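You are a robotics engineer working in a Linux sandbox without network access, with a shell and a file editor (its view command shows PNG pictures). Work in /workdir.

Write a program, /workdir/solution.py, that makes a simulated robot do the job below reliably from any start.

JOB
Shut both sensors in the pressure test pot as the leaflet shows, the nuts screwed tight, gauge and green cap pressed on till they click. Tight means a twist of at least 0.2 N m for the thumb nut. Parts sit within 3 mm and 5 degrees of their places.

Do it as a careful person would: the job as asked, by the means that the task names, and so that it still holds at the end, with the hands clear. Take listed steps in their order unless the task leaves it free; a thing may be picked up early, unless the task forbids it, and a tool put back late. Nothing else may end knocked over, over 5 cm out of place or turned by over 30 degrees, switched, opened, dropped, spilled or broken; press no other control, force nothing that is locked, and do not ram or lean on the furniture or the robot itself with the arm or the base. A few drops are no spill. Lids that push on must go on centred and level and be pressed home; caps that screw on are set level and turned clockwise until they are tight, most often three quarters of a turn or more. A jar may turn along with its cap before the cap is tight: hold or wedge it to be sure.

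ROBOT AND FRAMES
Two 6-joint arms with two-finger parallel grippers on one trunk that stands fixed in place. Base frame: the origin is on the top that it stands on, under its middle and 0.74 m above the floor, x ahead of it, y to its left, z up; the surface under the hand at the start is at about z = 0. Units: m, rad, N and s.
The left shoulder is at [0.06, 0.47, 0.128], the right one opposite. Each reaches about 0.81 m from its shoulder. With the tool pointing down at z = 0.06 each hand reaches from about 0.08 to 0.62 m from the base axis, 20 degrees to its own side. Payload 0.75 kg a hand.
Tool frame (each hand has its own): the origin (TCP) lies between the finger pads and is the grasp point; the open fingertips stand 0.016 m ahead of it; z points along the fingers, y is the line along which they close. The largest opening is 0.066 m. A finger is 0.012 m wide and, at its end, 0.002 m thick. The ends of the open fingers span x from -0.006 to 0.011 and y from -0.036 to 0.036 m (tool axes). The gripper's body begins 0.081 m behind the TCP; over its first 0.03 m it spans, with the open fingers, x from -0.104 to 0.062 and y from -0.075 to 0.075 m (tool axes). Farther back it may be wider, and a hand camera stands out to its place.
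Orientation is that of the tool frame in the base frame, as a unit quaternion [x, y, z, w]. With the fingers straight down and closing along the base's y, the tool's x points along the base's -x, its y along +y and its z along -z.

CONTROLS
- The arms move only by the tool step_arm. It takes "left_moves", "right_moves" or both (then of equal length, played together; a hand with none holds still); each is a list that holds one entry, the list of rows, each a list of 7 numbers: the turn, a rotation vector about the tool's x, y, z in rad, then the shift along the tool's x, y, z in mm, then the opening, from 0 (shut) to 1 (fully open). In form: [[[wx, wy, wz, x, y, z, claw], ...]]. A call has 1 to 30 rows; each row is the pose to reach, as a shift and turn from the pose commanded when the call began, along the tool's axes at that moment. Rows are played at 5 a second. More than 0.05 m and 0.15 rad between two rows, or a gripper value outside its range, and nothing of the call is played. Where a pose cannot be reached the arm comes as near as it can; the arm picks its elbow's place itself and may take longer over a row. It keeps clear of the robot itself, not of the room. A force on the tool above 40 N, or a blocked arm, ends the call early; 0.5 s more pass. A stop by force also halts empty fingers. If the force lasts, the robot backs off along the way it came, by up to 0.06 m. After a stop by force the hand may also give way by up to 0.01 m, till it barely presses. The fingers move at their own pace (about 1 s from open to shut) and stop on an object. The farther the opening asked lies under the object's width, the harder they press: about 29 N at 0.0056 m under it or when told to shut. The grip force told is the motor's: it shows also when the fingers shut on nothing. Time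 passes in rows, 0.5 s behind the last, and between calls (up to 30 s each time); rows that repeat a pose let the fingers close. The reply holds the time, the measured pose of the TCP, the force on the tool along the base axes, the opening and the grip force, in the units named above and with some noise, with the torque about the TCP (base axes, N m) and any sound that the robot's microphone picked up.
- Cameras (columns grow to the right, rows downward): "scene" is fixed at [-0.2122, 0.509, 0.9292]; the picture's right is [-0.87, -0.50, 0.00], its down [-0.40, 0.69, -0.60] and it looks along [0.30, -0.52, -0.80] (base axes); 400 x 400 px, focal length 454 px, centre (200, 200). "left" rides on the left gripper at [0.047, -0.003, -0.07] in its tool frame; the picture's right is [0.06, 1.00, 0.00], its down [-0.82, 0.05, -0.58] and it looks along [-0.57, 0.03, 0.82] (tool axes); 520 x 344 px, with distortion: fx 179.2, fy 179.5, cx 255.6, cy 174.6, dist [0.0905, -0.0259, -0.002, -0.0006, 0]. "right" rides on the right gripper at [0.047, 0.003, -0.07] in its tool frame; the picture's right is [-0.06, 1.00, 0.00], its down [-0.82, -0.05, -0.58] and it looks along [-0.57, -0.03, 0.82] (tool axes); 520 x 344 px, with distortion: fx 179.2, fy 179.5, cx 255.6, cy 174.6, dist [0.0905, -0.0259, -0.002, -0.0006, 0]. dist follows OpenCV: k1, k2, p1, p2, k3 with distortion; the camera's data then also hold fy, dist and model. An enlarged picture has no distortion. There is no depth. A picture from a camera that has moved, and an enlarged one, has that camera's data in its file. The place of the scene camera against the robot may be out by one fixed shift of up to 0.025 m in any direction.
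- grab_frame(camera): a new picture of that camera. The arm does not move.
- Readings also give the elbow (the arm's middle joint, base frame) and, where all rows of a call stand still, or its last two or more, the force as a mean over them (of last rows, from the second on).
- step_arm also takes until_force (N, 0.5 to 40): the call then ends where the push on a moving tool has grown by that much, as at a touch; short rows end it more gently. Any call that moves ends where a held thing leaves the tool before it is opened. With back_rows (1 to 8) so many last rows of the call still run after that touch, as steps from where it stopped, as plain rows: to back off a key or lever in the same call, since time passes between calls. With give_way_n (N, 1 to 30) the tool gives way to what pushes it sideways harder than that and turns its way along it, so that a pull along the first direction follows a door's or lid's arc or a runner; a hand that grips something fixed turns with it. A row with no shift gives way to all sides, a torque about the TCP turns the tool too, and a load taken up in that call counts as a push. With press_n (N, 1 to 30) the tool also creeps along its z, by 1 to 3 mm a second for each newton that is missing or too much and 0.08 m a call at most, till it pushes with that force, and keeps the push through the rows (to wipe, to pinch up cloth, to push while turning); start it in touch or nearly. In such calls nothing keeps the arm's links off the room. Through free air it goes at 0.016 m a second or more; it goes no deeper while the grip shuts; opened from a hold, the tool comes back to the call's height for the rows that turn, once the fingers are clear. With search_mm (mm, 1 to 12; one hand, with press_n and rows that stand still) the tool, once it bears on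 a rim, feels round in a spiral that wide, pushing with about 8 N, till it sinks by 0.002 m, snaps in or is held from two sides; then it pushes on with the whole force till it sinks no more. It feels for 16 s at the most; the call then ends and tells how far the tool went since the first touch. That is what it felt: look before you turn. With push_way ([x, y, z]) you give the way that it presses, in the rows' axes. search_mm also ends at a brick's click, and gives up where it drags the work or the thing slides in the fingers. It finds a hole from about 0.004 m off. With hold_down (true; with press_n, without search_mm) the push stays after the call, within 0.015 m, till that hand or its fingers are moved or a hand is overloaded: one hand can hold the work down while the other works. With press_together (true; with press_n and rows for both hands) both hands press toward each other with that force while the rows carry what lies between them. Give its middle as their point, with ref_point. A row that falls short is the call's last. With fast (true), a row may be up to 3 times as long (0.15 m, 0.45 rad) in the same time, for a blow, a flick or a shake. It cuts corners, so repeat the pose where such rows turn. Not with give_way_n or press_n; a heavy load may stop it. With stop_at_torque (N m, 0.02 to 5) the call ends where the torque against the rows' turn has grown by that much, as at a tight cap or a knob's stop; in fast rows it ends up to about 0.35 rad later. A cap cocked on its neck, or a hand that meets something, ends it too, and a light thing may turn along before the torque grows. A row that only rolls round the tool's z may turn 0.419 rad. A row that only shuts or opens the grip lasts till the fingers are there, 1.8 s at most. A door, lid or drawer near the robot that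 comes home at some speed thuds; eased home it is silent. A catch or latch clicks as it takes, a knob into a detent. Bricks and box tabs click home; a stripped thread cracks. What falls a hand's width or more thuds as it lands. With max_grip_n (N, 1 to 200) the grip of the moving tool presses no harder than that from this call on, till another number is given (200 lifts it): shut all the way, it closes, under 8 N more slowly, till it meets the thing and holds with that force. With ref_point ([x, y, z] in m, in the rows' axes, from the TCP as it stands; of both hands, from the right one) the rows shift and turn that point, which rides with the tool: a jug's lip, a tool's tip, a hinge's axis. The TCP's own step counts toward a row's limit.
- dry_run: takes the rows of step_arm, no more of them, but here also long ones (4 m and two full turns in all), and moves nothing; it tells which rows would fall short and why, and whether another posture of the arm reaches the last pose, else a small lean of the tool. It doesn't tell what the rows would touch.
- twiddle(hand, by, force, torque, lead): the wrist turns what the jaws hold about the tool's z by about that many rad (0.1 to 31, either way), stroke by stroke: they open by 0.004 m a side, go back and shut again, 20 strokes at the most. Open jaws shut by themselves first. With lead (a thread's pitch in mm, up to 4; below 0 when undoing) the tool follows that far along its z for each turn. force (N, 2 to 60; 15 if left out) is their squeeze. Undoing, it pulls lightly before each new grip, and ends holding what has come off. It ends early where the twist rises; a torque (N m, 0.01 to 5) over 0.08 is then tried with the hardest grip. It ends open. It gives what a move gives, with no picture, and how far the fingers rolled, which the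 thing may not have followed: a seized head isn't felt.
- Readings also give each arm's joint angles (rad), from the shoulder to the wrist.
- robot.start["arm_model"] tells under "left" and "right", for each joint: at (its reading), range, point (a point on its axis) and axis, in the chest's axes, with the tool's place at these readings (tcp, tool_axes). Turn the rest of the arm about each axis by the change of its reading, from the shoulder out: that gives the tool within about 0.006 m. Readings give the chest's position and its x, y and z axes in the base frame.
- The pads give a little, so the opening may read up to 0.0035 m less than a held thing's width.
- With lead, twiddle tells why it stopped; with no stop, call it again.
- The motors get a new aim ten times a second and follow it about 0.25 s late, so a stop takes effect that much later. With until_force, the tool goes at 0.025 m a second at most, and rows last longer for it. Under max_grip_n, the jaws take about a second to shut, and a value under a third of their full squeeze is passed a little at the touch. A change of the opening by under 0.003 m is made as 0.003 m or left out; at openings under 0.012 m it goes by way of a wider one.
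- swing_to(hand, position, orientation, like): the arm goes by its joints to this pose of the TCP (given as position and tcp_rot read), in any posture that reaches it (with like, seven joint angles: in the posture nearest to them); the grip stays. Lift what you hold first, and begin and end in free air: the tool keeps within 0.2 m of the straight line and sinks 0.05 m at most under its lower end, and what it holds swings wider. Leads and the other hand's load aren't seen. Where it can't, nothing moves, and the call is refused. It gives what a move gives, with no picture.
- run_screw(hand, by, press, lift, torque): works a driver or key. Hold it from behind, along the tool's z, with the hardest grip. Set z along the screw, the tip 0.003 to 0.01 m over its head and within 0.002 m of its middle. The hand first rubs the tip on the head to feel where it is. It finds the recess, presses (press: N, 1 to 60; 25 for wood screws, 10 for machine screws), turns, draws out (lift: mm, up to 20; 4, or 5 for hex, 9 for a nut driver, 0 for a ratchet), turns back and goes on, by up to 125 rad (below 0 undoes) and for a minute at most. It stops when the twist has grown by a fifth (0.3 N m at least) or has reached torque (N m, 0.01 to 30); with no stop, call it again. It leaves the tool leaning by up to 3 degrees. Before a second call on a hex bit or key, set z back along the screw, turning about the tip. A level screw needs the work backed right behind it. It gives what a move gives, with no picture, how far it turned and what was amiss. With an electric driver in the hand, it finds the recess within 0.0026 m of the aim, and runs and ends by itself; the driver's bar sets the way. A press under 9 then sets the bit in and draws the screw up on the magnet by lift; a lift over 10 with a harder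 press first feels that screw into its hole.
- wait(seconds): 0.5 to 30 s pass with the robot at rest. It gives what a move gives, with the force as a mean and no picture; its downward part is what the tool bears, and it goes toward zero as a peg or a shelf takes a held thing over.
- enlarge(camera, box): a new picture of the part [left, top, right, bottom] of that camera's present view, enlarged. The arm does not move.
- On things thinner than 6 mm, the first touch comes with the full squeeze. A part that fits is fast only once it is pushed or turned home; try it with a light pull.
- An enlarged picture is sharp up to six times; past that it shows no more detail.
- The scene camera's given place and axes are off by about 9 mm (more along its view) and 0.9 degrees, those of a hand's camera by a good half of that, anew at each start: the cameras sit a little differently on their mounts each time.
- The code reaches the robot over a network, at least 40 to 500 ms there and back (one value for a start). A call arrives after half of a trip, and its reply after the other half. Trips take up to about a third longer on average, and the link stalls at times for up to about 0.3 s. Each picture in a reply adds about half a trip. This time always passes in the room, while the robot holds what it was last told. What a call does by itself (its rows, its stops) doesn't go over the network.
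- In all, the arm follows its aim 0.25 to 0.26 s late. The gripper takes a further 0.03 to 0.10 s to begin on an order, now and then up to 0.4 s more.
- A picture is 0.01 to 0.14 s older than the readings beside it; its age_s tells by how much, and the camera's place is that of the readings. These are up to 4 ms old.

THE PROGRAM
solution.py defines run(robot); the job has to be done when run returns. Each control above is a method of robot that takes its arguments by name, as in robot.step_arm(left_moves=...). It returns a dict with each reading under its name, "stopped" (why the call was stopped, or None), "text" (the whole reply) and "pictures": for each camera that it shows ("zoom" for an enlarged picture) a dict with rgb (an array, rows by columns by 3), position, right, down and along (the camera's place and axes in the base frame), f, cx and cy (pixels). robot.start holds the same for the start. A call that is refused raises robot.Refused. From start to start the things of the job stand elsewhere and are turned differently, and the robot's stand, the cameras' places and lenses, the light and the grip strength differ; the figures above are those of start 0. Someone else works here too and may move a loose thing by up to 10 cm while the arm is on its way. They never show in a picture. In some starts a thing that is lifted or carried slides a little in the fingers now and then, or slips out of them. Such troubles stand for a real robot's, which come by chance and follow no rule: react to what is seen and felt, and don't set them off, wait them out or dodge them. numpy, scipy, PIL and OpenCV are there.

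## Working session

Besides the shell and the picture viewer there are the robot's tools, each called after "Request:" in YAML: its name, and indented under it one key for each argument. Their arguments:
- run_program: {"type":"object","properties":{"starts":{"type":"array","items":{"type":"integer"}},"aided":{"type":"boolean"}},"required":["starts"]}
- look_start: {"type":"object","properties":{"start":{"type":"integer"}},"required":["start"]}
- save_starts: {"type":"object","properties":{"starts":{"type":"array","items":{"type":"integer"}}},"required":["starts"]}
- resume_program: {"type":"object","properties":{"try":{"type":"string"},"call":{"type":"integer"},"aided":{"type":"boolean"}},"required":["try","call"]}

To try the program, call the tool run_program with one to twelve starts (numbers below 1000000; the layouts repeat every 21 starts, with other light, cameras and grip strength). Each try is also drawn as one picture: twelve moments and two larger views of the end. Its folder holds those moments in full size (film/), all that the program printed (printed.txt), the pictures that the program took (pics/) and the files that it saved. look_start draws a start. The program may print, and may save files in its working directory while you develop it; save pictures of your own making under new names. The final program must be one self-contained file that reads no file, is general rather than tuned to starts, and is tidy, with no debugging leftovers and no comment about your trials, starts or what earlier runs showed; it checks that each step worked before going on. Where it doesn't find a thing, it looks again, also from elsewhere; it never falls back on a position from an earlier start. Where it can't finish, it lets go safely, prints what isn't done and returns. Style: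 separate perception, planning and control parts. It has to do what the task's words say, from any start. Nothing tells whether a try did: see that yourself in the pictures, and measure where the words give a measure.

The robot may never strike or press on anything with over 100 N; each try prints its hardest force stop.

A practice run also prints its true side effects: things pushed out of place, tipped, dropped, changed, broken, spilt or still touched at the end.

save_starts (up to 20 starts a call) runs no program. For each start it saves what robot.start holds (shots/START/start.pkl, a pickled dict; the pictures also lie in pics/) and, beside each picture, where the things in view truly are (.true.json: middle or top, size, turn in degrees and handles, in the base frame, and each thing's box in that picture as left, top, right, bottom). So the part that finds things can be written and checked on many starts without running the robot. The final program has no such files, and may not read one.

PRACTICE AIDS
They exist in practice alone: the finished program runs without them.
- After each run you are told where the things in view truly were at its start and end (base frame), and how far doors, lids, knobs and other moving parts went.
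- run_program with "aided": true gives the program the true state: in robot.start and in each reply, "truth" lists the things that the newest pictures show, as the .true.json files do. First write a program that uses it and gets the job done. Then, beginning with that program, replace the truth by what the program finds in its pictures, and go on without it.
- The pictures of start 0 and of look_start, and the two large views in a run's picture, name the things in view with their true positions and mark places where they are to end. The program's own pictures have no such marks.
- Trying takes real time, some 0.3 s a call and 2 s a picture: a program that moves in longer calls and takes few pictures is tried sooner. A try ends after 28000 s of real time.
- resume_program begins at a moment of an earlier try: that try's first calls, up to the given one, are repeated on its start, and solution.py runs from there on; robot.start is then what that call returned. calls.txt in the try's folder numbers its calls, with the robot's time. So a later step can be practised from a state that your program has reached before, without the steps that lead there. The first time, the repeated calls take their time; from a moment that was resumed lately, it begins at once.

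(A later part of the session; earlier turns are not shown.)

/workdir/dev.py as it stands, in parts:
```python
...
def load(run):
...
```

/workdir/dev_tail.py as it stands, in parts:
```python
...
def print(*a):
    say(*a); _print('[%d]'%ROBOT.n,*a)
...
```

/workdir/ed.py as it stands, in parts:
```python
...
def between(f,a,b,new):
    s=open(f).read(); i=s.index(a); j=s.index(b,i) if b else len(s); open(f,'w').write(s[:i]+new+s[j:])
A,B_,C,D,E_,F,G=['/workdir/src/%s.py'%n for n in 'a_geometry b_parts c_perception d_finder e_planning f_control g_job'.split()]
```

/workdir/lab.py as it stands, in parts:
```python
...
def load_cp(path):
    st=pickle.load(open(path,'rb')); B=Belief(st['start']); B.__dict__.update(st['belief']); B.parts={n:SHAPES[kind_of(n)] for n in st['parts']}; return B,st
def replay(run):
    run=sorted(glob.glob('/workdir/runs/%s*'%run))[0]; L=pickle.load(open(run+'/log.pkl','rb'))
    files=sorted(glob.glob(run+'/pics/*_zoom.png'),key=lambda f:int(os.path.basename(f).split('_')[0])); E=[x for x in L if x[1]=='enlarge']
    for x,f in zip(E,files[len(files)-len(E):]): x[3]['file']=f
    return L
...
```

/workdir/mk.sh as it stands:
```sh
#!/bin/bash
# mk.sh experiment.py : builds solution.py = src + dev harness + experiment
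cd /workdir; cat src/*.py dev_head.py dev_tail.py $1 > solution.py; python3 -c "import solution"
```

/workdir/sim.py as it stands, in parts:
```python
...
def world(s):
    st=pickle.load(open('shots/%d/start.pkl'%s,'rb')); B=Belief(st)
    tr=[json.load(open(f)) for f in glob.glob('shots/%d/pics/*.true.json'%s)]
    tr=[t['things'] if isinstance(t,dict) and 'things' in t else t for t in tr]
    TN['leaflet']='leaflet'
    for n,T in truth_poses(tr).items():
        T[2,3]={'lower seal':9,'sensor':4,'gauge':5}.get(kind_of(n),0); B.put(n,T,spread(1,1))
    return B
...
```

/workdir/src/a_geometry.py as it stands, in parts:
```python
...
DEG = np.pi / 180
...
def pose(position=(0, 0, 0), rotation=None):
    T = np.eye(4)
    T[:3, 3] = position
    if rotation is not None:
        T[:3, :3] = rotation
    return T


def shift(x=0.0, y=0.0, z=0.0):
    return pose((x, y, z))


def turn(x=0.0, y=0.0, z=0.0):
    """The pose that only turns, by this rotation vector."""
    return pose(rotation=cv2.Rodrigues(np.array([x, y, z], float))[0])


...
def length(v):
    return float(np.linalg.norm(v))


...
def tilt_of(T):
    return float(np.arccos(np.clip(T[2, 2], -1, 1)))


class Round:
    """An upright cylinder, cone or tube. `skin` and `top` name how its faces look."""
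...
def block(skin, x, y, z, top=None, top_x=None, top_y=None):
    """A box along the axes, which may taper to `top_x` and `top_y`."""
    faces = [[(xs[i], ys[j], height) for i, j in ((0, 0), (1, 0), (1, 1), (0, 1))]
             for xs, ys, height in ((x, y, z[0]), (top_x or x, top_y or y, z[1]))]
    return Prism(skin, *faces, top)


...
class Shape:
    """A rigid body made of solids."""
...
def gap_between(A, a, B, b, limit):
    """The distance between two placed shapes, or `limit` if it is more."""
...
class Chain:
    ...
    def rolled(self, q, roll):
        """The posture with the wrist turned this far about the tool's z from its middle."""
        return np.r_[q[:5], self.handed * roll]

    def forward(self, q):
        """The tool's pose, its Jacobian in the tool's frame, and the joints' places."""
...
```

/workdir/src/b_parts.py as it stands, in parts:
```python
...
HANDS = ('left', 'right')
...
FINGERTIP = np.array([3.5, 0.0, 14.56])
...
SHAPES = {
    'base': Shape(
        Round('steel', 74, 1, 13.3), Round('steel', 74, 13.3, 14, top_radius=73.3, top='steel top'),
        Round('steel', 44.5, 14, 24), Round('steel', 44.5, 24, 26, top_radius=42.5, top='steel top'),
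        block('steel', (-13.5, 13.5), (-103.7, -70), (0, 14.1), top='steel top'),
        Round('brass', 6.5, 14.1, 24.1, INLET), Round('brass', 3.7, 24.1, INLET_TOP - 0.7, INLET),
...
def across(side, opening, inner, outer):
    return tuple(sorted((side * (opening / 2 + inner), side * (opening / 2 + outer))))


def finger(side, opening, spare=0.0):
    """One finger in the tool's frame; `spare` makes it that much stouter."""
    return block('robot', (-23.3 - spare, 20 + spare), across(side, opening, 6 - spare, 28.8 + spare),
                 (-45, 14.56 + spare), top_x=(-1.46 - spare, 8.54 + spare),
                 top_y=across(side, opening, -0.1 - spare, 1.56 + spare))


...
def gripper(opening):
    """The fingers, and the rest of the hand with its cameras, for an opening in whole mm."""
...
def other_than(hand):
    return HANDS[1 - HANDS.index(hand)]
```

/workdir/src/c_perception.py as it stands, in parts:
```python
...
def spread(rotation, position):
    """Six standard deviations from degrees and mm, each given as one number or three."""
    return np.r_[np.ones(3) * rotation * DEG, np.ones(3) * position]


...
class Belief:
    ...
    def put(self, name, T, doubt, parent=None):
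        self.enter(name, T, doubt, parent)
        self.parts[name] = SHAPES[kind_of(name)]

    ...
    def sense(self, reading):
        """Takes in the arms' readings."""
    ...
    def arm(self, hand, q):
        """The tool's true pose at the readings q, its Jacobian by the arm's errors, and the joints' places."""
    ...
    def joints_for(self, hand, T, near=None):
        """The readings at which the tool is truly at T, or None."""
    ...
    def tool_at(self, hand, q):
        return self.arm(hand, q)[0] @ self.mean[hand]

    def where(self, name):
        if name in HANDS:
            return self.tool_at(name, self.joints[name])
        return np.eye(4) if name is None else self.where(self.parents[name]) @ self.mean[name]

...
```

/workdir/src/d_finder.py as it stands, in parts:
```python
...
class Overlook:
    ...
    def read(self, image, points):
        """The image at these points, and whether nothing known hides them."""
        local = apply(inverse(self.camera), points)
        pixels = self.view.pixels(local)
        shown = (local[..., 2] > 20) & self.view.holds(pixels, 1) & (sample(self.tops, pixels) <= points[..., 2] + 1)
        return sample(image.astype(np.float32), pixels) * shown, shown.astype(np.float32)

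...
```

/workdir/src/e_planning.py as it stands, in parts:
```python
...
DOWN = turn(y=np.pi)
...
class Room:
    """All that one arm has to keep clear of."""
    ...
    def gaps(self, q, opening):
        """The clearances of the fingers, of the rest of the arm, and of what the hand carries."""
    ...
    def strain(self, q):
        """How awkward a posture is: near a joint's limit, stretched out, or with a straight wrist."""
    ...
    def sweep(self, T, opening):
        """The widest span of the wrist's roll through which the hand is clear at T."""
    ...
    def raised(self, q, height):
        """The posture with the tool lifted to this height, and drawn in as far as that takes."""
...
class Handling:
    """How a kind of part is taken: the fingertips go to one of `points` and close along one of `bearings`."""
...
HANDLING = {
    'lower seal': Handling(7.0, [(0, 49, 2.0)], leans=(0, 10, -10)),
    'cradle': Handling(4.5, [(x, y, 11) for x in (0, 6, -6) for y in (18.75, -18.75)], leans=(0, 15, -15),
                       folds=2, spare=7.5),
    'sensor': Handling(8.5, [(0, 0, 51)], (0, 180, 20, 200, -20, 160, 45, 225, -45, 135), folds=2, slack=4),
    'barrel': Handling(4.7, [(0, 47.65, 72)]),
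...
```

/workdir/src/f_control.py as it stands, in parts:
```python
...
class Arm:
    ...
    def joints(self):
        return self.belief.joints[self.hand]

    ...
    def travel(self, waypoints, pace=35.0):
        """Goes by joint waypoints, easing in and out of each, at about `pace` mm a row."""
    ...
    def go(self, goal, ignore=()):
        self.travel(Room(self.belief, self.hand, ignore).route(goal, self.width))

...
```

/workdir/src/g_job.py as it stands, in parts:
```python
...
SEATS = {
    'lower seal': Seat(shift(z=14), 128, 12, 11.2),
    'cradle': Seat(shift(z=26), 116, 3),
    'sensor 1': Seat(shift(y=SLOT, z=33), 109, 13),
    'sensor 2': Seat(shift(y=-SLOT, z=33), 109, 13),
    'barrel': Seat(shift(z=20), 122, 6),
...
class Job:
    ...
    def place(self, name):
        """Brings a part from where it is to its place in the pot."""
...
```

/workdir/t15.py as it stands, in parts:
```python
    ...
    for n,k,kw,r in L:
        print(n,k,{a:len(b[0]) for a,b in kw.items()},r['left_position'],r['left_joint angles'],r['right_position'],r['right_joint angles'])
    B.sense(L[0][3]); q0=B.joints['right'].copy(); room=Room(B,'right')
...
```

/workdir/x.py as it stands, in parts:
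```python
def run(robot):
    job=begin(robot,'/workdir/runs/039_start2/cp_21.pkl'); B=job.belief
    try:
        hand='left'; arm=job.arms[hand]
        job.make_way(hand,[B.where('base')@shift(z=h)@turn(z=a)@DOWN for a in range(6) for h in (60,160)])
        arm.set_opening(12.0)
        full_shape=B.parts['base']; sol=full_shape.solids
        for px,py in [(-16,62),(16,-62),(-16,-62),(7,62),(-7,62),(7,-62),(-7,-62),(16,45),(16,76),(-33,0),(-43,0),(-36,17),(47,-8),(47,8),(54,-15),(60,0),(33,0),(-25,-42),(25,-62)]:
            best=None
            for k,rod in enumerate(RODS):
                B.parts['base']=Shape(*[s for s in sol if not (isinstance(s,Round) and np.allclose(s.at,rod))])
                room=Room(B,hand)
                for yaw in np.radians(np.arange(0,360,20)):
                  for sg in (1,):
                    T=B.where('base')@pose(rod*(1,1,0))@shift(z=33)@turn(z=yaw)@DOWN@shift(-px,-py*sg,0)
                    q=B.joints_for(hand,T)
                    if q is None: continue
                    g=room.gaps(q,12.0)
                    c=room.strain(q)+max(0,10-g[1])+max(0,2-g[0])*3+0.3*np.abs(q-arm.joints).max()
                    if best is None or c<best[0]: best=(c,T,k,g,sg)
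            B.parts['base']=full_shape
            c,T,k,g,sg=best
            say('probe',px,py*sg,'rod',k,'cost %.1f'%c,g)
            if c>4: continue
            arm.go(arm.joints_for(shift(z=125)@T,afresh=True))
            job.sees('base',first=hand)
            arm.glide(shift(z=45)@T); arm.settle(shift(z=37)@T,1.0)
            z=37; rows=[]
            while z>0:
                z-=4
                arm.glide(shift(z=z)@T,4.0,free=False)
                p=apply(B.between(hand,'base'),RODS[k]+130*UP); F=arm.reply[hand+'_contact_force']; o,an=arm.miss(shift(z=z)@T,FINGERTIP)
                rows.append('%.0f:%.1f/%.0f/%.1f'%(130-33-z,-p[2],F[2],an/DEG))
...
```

```bash
cd /workdir && grep -v '\]   look\|votes\|stock\|errors\|\]    left\|\]    right' runs/042_start2/log.txt | cut -c1-200
```

```text
[23|53s] probe -16 62 rod 1 cost 0.1 [17.22 40.   40.  ]
[34|72s]    rod top at [-14.61  61.21 -72.58] 64:64.6/-1/0.2 68:68.1/-1/0.1 72:72.8/-1/0.3 76:72.6/3/0.6 80:72.6/10/1.2
[36|77s] probe 16 -62 rod 0 cost 0.2 [17.95 40.   40.  ]
[46|96s]    rod top at [ 15.34 -62.74 -72.78] 64:63.7/-3/0.2 68:68.5/-1/0.2 72:72.1/-3/0.2 76:72.9/2/0.5 80:72.8/4/0.8
[48|101s] probe -16 -62 rod 0 cost 0.1 [17.83 40.   40.  ]
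[60|121s]    rod top at [-14.69 -61.99 -73.39] 64:65.0/2/0.3 68:70.1/0/0.0 72:70.9/2/0.4 76:73.4/5/0.6 80:73.4/1/1.0
[62|126s] probe 7 62 rod 2 cost 0.1 [14.29 19.78 40.  ]
[73|147s]    rod top at [  5.7   60.94 -75.87] 64:64.0/-1/0.3 68:67.4/-0/0.3 72:71.1/-0/0.3 76:74.4/1/0.4 80:75.2/6/1.3 84:75.9/4/1.3
[75|151s] probe -7 62 rod 2 cost 0.1 [ 4.79 22.32 40.  ]
[89|176s]    rod top at [ -7.5   62.12 -74.23] 64:60.7/0/0.6 68:67.6/-2/0.2 72:71.5/-2/0.2 76:74.2/-0/0.2 80:74.2/3/0.6
[91|181s] probe 7 -62 rod 0 cost 0.2 [17.74 40.   40.  ]
[105|210s]    rod top at [  8.38 -62.16 -73.95] 64:63.7/-1/0.1 68:66.9/0/0.3 72:70.7/-1/0.1 76:73.4/0/0.4 80:73.9/1/0.8
[107|214s] probe -7 -62 rod 0 cost 0.1 [17.66 40.   40.  ]
[117|231s]    rod top at [ -7.43 -61.81 -74.19] 64:64.4/0/0.3 68:68.5/-2/0.2 72:71.8/-0/0.1 76:74.0/0/0.3 80:74.2/2/0.9
[119|235s] probe 16 45 rod 2 cost 0.2 [ 4.3  34.26 40.  ]
[130|258s]    rod top at [ 16.48  44.71 -73.57] 64:64.1/-1/0.2 68:67.4/-2/0.1 72:70.6/-3/0.3 76:73.5/-0/0.3 80:73.6/6/0.9
[132|262s] probe 16 76 rod 2 cost 0.1 [17.83 14.47 40.  ]
[132|262s] ^^^^^^^^^^^^^^^^^^^^^^
  File "solution.py", line 1525, in go
    self.travel(Room(self.belief, self.hand, ignore).route(goal, self.width))
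                ~~~~~~~~~~~~~~~~~~~~~~~~~~~~~~~~~~~~~~~~~~^^^^^^^^^^^^^^^^^^
  File "solution.py", line 1282, in route
    raise Trouble('the %s hand has no room where it has to go' % self.hand)
<run_path>.Trouble: the left hand has no room where it has to go
```

```bash
cd /workdir && python3 - <<'EOF'
s=open('x.py').read()
a=s.index("        for px,py in ["); b=s.index("\n",a)
s=s[:a]+"        for px,py in [(-33,0),(-43,0),(-36,17),(47,-8),(47,8),(54,-15),(60,0),(33,0),(-25,-42),(25,-62),(-25,62),(0,80)]:"+s[b:]
s=s.replace("arm.go(arm.joints_for(shift(z=125)@T,afresh=True))","arm.travel([Room(B,hand).raised(arm.joints,190),arm.joints_for(shift(z=160)@T,afresh=True),arm.joints_for(shift(z=125)@T,afresh=True)])")
open('x.py','w').write(s)
EOF
./mk.sh x.py
```

```text
(no output)
```

Request:
resume_program:
  try: "039_start2"
  call: 21

```text
start 2: the program ran to its end; ended at 425 s after 202 calls; force stops 0; side effects: none; picture: runs/043_start2/film.png
truly, at the start (base frame, m): test pot base middle [0.206, -0.005, 0.065], turned -88.0 degrees; lower seal middle [0.047, 0.154, 0.012], turned -71.0 degrees; sensor cradle middle [0.031, 0.311, 0.01], turned -103.0 degrees; finished sensor middle [0.013, -0.14, 0.038], turned -87.0 degrees; finished sensor middle [0.047, -0.138, 0.038], turned -87.0 degrees; clear barrel middle [0.187, 0.32, 0.045], turned -79.0 degrees; upper seal middle [0.242, 0.171, 0.004], turned -82.0 degrees; pot lid middle [0.194, -0.211, 0.018], turned -78.0 degrees; thumb nut middle [0.027, -0.307, 0.008], turned -69.0 degrees; thumb nut middle [0.114, -0.355, 0.008], turned -100.0 degrees; thumb nut middle [0.339, -0.315, 0.008], turned -113.0 degrees; pressure gauge middle [0.035, -0.215, 0.027], turned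 -87.0 degrees; inlet cap middle [0.106, -0.318, 0.007], turned -88.0 degrees; safety goggles middle [0.6, 0.54, 0.037], turned -76.0 degrees; leaflet middle [0.524, -0.048, 0.133], turned -100.0 degrees
truly, at the end (base frame, m): test pot base middle [0.206, -0.005, 0.065], turned -88.0 degrees; lower seal middle [0.047, 0.154, 0.012], turned -71.0 degrees; sensor cradle middle [0.031, 0.311, 0.01], turned -103.0 degrees; finished sensor middle [0.013, -0.14, 0.038], turned -87.0 degrees; finished sensor middle [0.047, -0.138, 0.038], turned -87.0 degrees; clear barrel middle [0.187, 0.32, 0.045], turned -79.0 degrees; upper seal middle [0.242, 0.171, 0.004], turned -82.0 degrees; pot lid middle [0.194, -0.211, 0.018], turned -78.0 degrees; thumb nut middle [0.027, -0.307, 0.008], turned -69.0 degrees; thumb nut middle [0.114, -0.355, 0.008], turned -100.0 degrees; thumb nut middle [0.339, -0.315, 0.008], turned -113.0 degrees; pressure gauge middle [0.035, -0.215, 0.027], turned -87.0 degrees; inlet cap middle [0.106, -0.318, 0.007], turned -88.0 degrees; sensor holder middle [0.032, -0.169, 0.008], turned -87.0 degrees; seal rest middle [0.047, 0.154, 0.005], turned -71.0 degrees; leaflet middle [0.524, -0.048, 0.133], turned -100.0 degrees
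```

```bash
cd /workdir && grep -v '\]   look\|votes\|stock\|errors\|\]    left\|\]    right' runs/043_start2/log.txt | cut -c1-200
```

```text
[23|53s] probe -33 0 rod 1 cost 0.1 [17.35 23.21 40.  ]
[36|74s]    rod top at [-32.32  -0.06 -84.55] 68:68.2/-2/0.3 72:72.0/-2/0.3 76:75.9/-0/0.2 80:79.5/0/0.2 84:84.5/1/0.2 88:84.6/5/0.6 92:84.5/6/0.9
[38|80s] probe -43 0 rod 0 cost 0.1 [ 4.04 17.36 40.  ]
[55|110s]    rod top at [ -43.25   -0.36 -100.63] 76:76.8/-1/0.2 80:80.7/-3/0.2 84:83.6/-3/0.1 88:87.5/-1/0.1 92:92.5/-3/0.1 96:96.2/-1/0.2 100:100.6/-2/0.1
[57|115s] probe -36 17 rod 2 cost 0.1 [ 4.04 38.07 40.  ]
[72|140s]    rod top at [-37.35  17.36 -98.06] 76:78.0/-0/0.5 80:77.4/-0/0.3 84:84.5/-3/0.3 88:87.8/-1/0.2 92:92.6/0/0.2 96:96.5/-0/0.1 100:98.1/-2/0.3
[74|146s] probe 47 -8 rod 0 cost 0.3 [17.89 40.   40.  ]
[85|167s]    rod top at [ 45.39  -7.68 -77.24] 64:64.1/0/0.2 68:68.1/-1/0.1 72:73.0/-0/0.1 76:74.3/1/0.5 80:76.5/-3/0.5 84:77.2/7/0.8
[87|172s] probe 47 8 rod 0 cost 0.1 [17.86 40.   40.  ]
[102|198s]    rod top at [ 46.75   8.71 -98.75] 76:75.8/-0/0.1 80:79.6/-2/0.1 84:83.8/-2/0.1 88:87.1/1/0.1 92:90.7/-1/0.1 96:96.1/1/0.1 100:98.8/-2/0.1
[104|203s] probe 54 -15 rod 0 cost 0.1 [17.87 40.   40.  ]
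[119|229s]    rod top at [  53.89  -14.94 -100.12] 76:75.4/1/0.2 80:79.2/-1/0.2 84:82.2/-2/0.2 88:86.9/-3/0.2 92:89.5/-2/0.1 96:94.8/-1/0.1 100:100.1/0/0.1
[121|234s] probe 60 0 rod 0 cost 0.1 [17.86 40.   40.  ]
[137|262s]    rod top at [ 63.95   0.81 -99.22] 76:77.4/-1/0.2 80:80.3/-1/0.1 84:83.4/-1/0.2 88:85.0/2/0.4 92:88.8/-1/0.5 96:95.6/0/0.3 100:99.2/-0/0.3
[139|268s] probe 33 0 rod 0 cost 0.1 [ 9.79 40.   40.  ]
[152|289s]    rod top at [ 32.89   0.22 -84.17] 68:69.3/-1/0.1 72:72.6/-1/0.1 76:76.9/-2/0.1 80:81.2/1/0.1 84:83.9/-1/0.1 88:83.6/0/0.4 92:84.2/7/1.1
[154|294s] probe -25 -42 rod 2 cost 0.1 [ 6.33 22.02 40.  ]
[169|321s]    rod top at [-25.84 -41.49 -91.7 ] 76:76.0/0/0.1 80:77.3/-2/0.2 84:84.4/-2/0.2 88:87.3/-0/0.2 92:91.3/-0/0.2 96:91.7/2/0.6 100:91.7/4/1.1
[171|326s] probe 25 -62 rod 0 cost 0.2 [ 4.32 21.64 40.  ]
[186|352s]    rod top at [  24.02  -63.48 -101.08] 76:75.4/-1/0.3 80:79.3/-1/0.2 84:84.9/-3/0.2 88:87.9/-2/0.2 92:93.8/-1/0.3 96:96.0/0/0.1 100:101.1/-1/0.2
[188|358s] probe -25 62 rod 1 cost 0.1 [ 3.94 12.93 40.  ]
[203|385s]    rod top at [-26.39  62.73 -93.81] 76:74.7/-2/0.2 80:78.1/-1/0.1 84:82.0/-0/0.1 88:87.3/-0/0.1 92:90.3/-2/0.1 96:92.3/-2/0.3 100:93.8/2/0.6
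[205|390s] probe 0 80 rod 2 cost 0.5 [ 7.89 10.7  40.  ]
[221|420s]    rod top at [   0.41   79.78 -100.42] 76:76.2/0/0.3 80:80.7/-2/0.3 84:83.0/-3/0.1 88:88.1/-0/0.2 92:93.5/-2/0.3 96:97.9/-1/0.1 100:100.4/-0/0.2
```

```bash
cd /workdir && cat sim.py; cat ed.py; sed -n 1,60p lab.py; nproc
```

```text
# offline planning checks on the saved starts
from lab import *
import json
def world(s):
    st=pickle.load(open('shots/%d/start.pkl'%s,'rb')); B=Belief(st)
    tr=[json.load(open(f)) for f in glob.glob('shots/%d/pics/*.true.json'%s)]
    tr=[t['things'] if isinstance(t,dict) and 'things' in t else t for t in tr]
    TN['leaflet']='leaflet'
    for n,T in truth_poses(tr).items():
        T[2,3]={'lower seal':9,'sensor':4,'gauge':5}.get(kind_of(n),0); B.put(n,T,spread(1,1))
    return B
if __name__=='__main__':
    for s in map(int,sys.argv[1:]):
        B=world(s); out=[]
        for name,seat in SEATS.items():
            if name in B.parts:
                t=time.time(); p=plan_transfer(B,name,B.where('base')@seat.place,seat.drop,seat.rise)
                if p: 
                    T=p[2]@p[1]; out.append('%s:%s/%.0f/%.1fs'%(name,p[0][0],(np.pi-tilt_of(T))/DEG,time.time()-t))
                else: out.append('%s:NONE/%.1fs'%(name,time.time()-t))
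            B.put(name,seat.place,spread(1,1),'base')
        print(s,' '.join(out),flush=True)
def sub(f,a,b,n=1):
    s=open(f).read(); assert s.count(a)>=1,(f,a); assert n!=1 or s.count(a)==1,(f,a,s.count(a)); open(f,'w').write(s.replace(a,b))
def between(f,a,b,new):
    s=open(f).read(); i=s.index(a); j=s.index(b,i) if b else len(s); open(f,'w').write(s[:i]+new+s[j:])
A,B_,C,D,E_,F,G=['/workdir/src/%s.py'%n for n in 'a_geometry b_parts c_perception d_finder e_planning f_control g_job'.split()]
# offline helpers around the src parts
import pickle, glob, os, sys, time
for _f in sorted(glob.glob('/workdir/src/*.py')): exec(compile(open(_f).read(),_f,'exec'))
np.set_printoptions(precision=2,suppress=True,linewidth=170)
TN={'test pot base':'base','lower seal':'lower seal','upper seal':'upper seal','sensor cradle':'cradle','clear barrel':'barrel','pot lid':'lid','thumb nut':'nut','pressure gauge':'gauge','inlet cap':'cap','finished sensor':'sensor','sensor holder':'holder'}
def truth_poses(truths):
    P={}
    for tr in truths:
        for t in tr or []:
            if t['name'] not in TN: continue
            k=TN[t['name']]; c=np.array(t['centre'])*1000
            T=shift(c[0],c[1],t['foot_top_z'][0]*1000)@turn(z=t['yaw']*DEG)
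            if k=='base': T=T@shift(y=15)
            same=[n for n in P if kind_of(n)==k]
            if any(length(P[n][:2,3]-T[:2,3])<8 for n in same): continue
            P[k+(' %d'%(len(same)+1) if k in('nut','sensor') else '')]=T
    return P
def draw(rgb,fits,scale=1):
    im=cv2.resize(rgb,None,fx=scale,fy=scale,interpolation=cv2.INTER_CUBIC)
    for f in fits:
        if not hasattr(f,'outline'): continue
        for p,ok in zip(f.outline.pixels,f.agreeing):
            cv2.circle(im,tuple(np.round(((p+.5)*scale-.5)*16).astype(int)),12,(0,255,0) if ok else (255,0,255),-1,cv2.LINE_AA,4)
    return im
def sheet(ims,cols,name='v/a.png'):
    h=max(i.shape[0] for i in ims); w=max(i.shape[1] for i in ims)
    ims=[np.pad(i,((0,h-i.shape[0]),(0,w-i.shape[1]),(0,0))) for i in ims]
    while len(ims)%cols: ims.append(ims[0]*0)
    cv2.imwrite(name,np.vstack([np.hstack(ims[i:i+cols]) for i in range(0,len(ims),cols)])[...,::-1])
DM=np.array([1/DEG]*3+[1]*3)
def wire(im,v,Tc,T,shape,col=(0,255,255),sp=3):
    A=inverse(Tc)@T; eye=inverse(A)[:3,3]
    P=apply(A,np.vstack([s.edges(eye,sp)[0] for s in shape.solids])); P=P[P[:,2]>5]
    for p in v.pixels(P):
        if abs(p).max()<3000: cv2.circle(im,tuple(np.round(p*16).astype(int)),8,col,-1,cv2.LINE_AA,4)
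    return im
def load_cp(path):
    st=pickle.load(open(path,'rb')); B=Belief(st['start']); B.__dict__.update(st['belief']); B.parts={n:SHAPES[kind_of(n)] for n in st['parts']}; return B,st
def replay(run):
    run=sorted(glob.glob('/workdir/runs/%s*'%run))[0]; L=pickle.load(open(run+'/log.pkl','rb'))
    files=sorted(glob.glob(run+'/pics/*_zoom.png'),key=lambda f:int(os.path.basename(f).split('_')[0])); E=[x for x in L if x[1]=='enlarge']
    for x,f in zip(E,files[len(files)-len(E):]): x[3]['file']=f
    return L
def picture(r):
    p=dict(r['pictures']['zoom']); p['rgb']=cv2.imread(r['file'])[...,::-1].copy(); return p
def gam(rgb,g=.6): return (255*(np.clip(rgb,0,255)/255)**g).astype(np.uint8)
2
```

```bash
cd /workdir && python3 - <<'EOF'
from ed import *
between(B_,"    return Shape(finger(1, opening, 0.4)","\n\ndef kind_of",'''    return Shape(finger(1, opening, 0.4), finger(-1, opening, 0.4)), Shape(
        *[block('robot', (-25, 27), across(side, opening, 4, 30), (-73, -40)) for side in (1, -1)],
        *[block('robot', rail, (-75, 75), (-82, -73)) for rail in ((-19, -9), (9, 19))],
        block('robot', (-19, 19), (-76, 76), (-93, -81)),
        block('robot', (-25, 25), (-76, 76), (-102, -92)),
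        block('robot', (-41, -19), (-13, 13), (-135, -84.5)),
        block('robot', (-110, -45), (-26, 26), (-145, -99)),
        block('robot', (19, 45), (-7, 7), (-97, -83)),
        block('robot', (44, 62), (-11.5, 11.5), (-97, -72.5)),
        Round('robot', 42, -225, -102))
''')
between(E_,"    'cradle': Handling(","    'sensor'","    'cradle': Handling(7.2, [(0, 0, 14.5)], leans=(0, 3, -3), folds=2, spare=7.5, slack=5),\n")
EOF
cat > t40.py <<'EOF'
from sim import *
B=world(2); name='lower seal'; seat=SEATS[name]; h=HANDLING[name]
room=Room(B,'left',ignore=(name,'right')); room.robot=[]
fingers,palm=gripper(round(h.loose))
for lean in (-20,-10,0,10,20):
    out=[]
    for a in range(0,120,5):
        T=seat.place@shift(z=seat.drop)@turn(z=a*DEG)@shift(0,49,2)@DOWN@turn(y=lean*DEG)@pose(-FINGERTIP)
        g=[min(gap_between(shift(z=z)@T,s,np.eye(4),SHAPES['base'],40) for z in (0,10,20,40,60)) for s in (fingers,palm)]
        out.append('%d:%.0f/%.0f'%(a,*g))
    print(lean,' '.join(out))
EOF
python3 t40.py
```

```text
-20 0:-5/-4 5:-3/-4 10:1/-4 15:0/-2 20:1/-1 25:0/-0 30:1/-0 35:0/-0 40:1/-1 45:0/-2 50:1/-4 55:0/-5 60:0/-5 65:1/-5 70:0/-4 75:1/-6 80:0/-6 85:1/-6 90:0/-6 95:1/-6 100:-1/-6 105:-2/-5 110:-4/-3 115:-5/-4
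-10 0:-6/-6 5:-5/-4 10:-3/-4 15:-1/-2 20:1/1 25:0/2 30:1/3 35:0/7 40:1/11 45:0/12 50:1/9 55:0/7 60:1/4 65:1/2 70:0/-1 75:1/-5 80:0/-6 85:1/-5 90:0/-4 95:1/-5 100:-1/-6 105:-2/-6 110:-4/-5 115:-5/-6
0 0:-6/-5 5:-6/-5 10:-5/-5 15:-3/-5 20:-1/-4 25:1/-4 30:1/-4 35:1/-4 40:1/-4 45:1/-3 50:1/0 55:1/3 60:1/4 65:1/-1 70:1/-5 75:1/-6 80:1/-4 85:1/-5 90:1/-4 95:1/-2 100:1/-1 105:-1/-2 110:-3/-5 115:-5/-5
10 0:-6/-4 5:-6/-5 10:-5/-5 15:-4/-6 20:-2/-6 25:0/-5 30:1/-4 35:0/-5 40:1/-3 45:0/-6 50:1/-7 55:1/-3 60:1/2 65:1/5 70:0/2 75:1/-1 80:0/-5 85:1/-8 90:0/-8 95:1/-5 100:0/-1 105:1/0 110:0/-3 115:-3/-4
20 0:-2/-3 5:-6/-4 10:-5/-4 15:-4/-3 20:-2/-4 25:0/-5 30:1/-6 35:0/-6 40:1/-6 45:0/-6 50:1/-6 55:0/-6 60:0/-6 65:0/-5 70:0/-4 75:1/-3 80:0/-3 85:1/-4 90:0/-4 95:1/-4 100:0/-3 105:1/-3 110:0/-4 115:-1/-4
```

```bash
cd /workdir && cat > moved.py <<'EOF'
import pickle,glob,sys,numpy as np,json,os
for run in sorted(sum([glob.glob('runs/%s*'%a) for a in sys.argv[1:]],[])):
    if not os.path.exists(run+'/log.pkl'): continue
    L=pickle.load(open(run+'/log.pkl','rb')); seen={}; out=[]
    for n,k,kw,r in L:
        for t in r.get('truth') or []:
            c=np.array(t['centre'])*1e3; known=seen.setdefault(t['name'],[])
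            if t['name'] in('thumb nut','finished sensor'):
                if c[2]<9 or (t['name']!='thumb nut' and c[2]<39):
                    if not any(np.linalg.norm(c-p)<15 for p in known):
                        known.append(c)
                        if len(known)>(3 if t['name']=='thumb nut' else 2): out.append((n,t['name'],c))
            elif not known: known.append(c)
            elif abs(c[2]-known[0][2])<1.5 and np.linalg.norm(c-known[-1])>15: out.append((n,t['name'],known[-1],c)); known.append(c)
        if r.get('stopped') and 'torque' not in r['stopped']: out.append((n,r['stopped'][:80]))
    print(run,len(L),out)
EOF
python3 moved.py 035 038 039
```

```text
runs/035_start1 20 []
runs/035_start12 20 []
runs/035_start15 20 []
runs/035_start3 20 []
runs/035_start7 20 []
runs/035_start8 20 []
runs/038_start0 685 []
runs/038_start1 92 [(36, 'stopped in row 7 (left hand): the force on the tool passed its limit at 47 N (th'), (85, 'stopped in row 7 (left hand): the force on the tool passed its limit at 45 N (th')]
runs/038_start2 561 []
runs/038_start3 144 [(78, 'stopped in row 7 (left hand): the force on the tool passed its limit at 46 N (th'), (94, 'stopped in row 7 (left hand): the force on the tool passed its limit at 42 N (th'), (115, 'stopped in row 7 (left hand): the force on the tool passed its limit at 48 N (th'), (132, 'stopped in row 7 (left hand): the force on the tool passed its limit at 45 N (th')]
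runs/039_start1 104 []
runs/039_start2 683 []
runs/039_start3 146 []
runs/039_start4 159 []
runs/039_start5 121 []
runs/039_start6 453 []
runs/039_start7 146 []
runs/039_start8 832 []
```

```bash
cd /workdir && cat rp.py; cat t33.py | head -12
```

```text
# offline replay of a run's replies through the current code: rp.py RUN [last call]
import sys,os,pickle,glob,subprocess,cv2
run=sys.argv[1]; last=int(sys.argv[2]) if len(sys.argv)>2 else 10**9
os.chdir('/workdir'); from lab import replay,picture
L=replay(run); d=sorted(glob.glob('/workdir/runs/%s*'%run))[0]
src=''.join(open(f).read() for f in sorted(glob.glob('src/*.py'))+['dev_head.py','dev_tail.py'])
import types; M=types.ModuleType('<run_path>'); sys.modules['<run_path>']=M; exec(compile(src,'solution.py','exec'),M.__dict__)
st=pickle.load(open(sorted(glob.glob(d+'/cp_*.pkl'))[-1],'rb'))
class End(BaseException): pass
class Fake:
    class Refused(Exception): pass
    start=st['start']; i=0
    def __getattr__(s,k):
        def call(**kw):
            if s.i>=min(len(L),last) or L[s.i][1]!=k: raise End('diverged at %d: %s'%(s.i+1,k))
            r=dict(L[s.i][3]); s.i+=1
            if k=='enlarge': r['pictures']={'zoom':picture(r)}
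            return r
        return call
os.makedirs('/workdir/runs/rp',exist_ok=True); os.chdir('/workdir/runs/rp')
if len(sys.argv)>3: exec(open('/workdir/'+sys.argv[3]).read(),M.__dict__)
job=M.begin(Fake())
try: job.do()
except End as e: print(e)
M.report(job)
from lab import *
import types; M=types.ModuleType('<run_path>'); M.__dict__.update(globals()); sys.modules['<run_path>']=M
ims=[]
for run in sys.argv[1:]:
    L=replay(run); st=pickle.load(open(sorted(glob.glob('runs/%s/cp_*.pkl'%run))[-1],'rb'))['start']
    B=Belief(st)
    for n,kind,kw,r in L[:4]:
        if kind!='enlarge': B.sense(r); continue
        hand=kw['camera']; o=B.openings[hand]; shape=Shape(finger(1,o),finger(-1,o)); p=picture(r); v=View(B,hand,p); v.flatten_shadows()
        for _ in range(2):
            f=Fit(B,v,hand,shape).or_better(); print(run,hand,o,f.count,"%.2f"%f.strength,'%.2f %.1f'%(f.share,f.surprise),end=' | ')
            if f.share>.35: f.accept()
```

```bash
cd /workdir && cat >> lab.py <<'EOF'
import types as _t; _M=_t.ModuleType('<run_path>'); _M.__dict__.update(globals()); sys.modules['<run_path>']=_M
EOF
cat > t41.py <<'EOF'
from lab import *
B,st=load_cp('runs/039_start6/cp_11.pkl'); name='nut 2'
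T=pose(B.where(name)[:3,3],B.where('base')[:3,:3])@shift(z=4.5+FINGERTIP[2])@DOWN
for h in HANDS:
    R=Room(B,h,ignore=(name,other_than(h))); q=B.joints_for(h,T); print(h,q,R.sweep(T,33),R.strain(R.chain.rolled(q,0)),length(R.chain.forward(q)[2][4]-R.chain.shoulder), length(B.between(name,h)[:2,3]))
    print([R.gaps(R.chain.rolled(q,r),33)[:2].round() for r in np.linspace(-2.7,2.7,19)])
B,st=load_cp('runs/039_start2/cp_01.pkl')
L=replay('039_start2')
for n,k,kw,r in L[-8:]:
    if 'left_position' in r: B.sense(r); print(n,k,B.where('right')[:3,3],B.where('left')[:3,3])
B.put('cap',SEATS['cap'].place,spread(1,1),'base')
R=Room(B,'right'); print(R.gaps(B.joints['right'],B.openings['right']),R.gaps(st['extra']['homes']['right'],66),B.joints['right'],(np.pi-tilt_of(B.where('right')))/DEG)
for h in (100,130,160,200,250): q=R.raised(B.joints['right'],h); print(h,B.tool_at('right',q)[:3,3],R.gaps(q,21),R.strain(q))
EOF
python3 t41.py
```

```text
left [ 1.3   0.2   1.57  0.04  1.33 -0.32] (np.float64(-2.7), np.float64(2.7)) 0.0 468.0999056826133 142.47522296701254
[array([10., 40.]), array([10., 40.]), array([10., 40.]), array([10., 40.]), array([10., 40.]), array([10., 40.]), array([10., 40.]), array([10., 40.]), array([10., 40.]), array([10., 40.]), array([10., 40.]), array([10., 40.]), array([10., 40.]), array([10., 40.]), array([10., 40.]), array([10., 40.]), array([10., 40.]), array([10., 40.]), array([10., 40.])]
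right [ 1.39  0.78  0.63 -0.01  1.69  2.99] (np.float64(-2.7), np.float64(2.7)) 3.107461205188216 591.3999417248601 0.20774169755511515
[array([10., 40.]), array([10., 40.]), array([10., 40.]), array([10., 40.]), array([10., 40.]), array([10., 40.]), array([10., 40.]), array([10., 40.]), array([10., 40.]), array([10., 40.]), array([10., 40.]), array([10., 40.]), array([10., 40.]), array([10., 40.]), array([10., 40.]), array([10., 40.]), array([10., 40.]), array([10., 40.]), array([10., 40.])]
676 step_arm [113.25 -12.04  41.31] [159.77 155.87 210.57]
677 step_arm [113.05 -12.13  41.31] [159.77 155.87 210.57]
678 step_arm [113.4  -11.38  81.8 ] [159.77 155.86 210.66]
681 step_arm [113.31 -11.47  81.73] [159.21 155.86 210.46]
682 step_arm [113.4  -11.69  81.81] [393.99 469.13 201.03]
683 step_arm [113.39 -11.58  81.79] [394.14 469.22 201.24]
[15.98 14.21 40.  ] [40. 40. 40.] [ 1.62  0.3   1.72 -0.49  0.95 -1.77] 25.118122563795016
100 [113.39 -11.58 100.  ] [13.5 25.7 40. ] 0.0
130 [113.39 -11.58 130.  ] [11.49 29.54 40.  ] 0.0
160 [113.39 -11.58 160.  ] [30.8  33.39 40.  ] 0.0
200 [113.39 -11.58 200.  ] [40.   38.52 40.  ] 0.0
250 [113.39 -11.58 250.  ] [40. 40. 40.] 0.0
```

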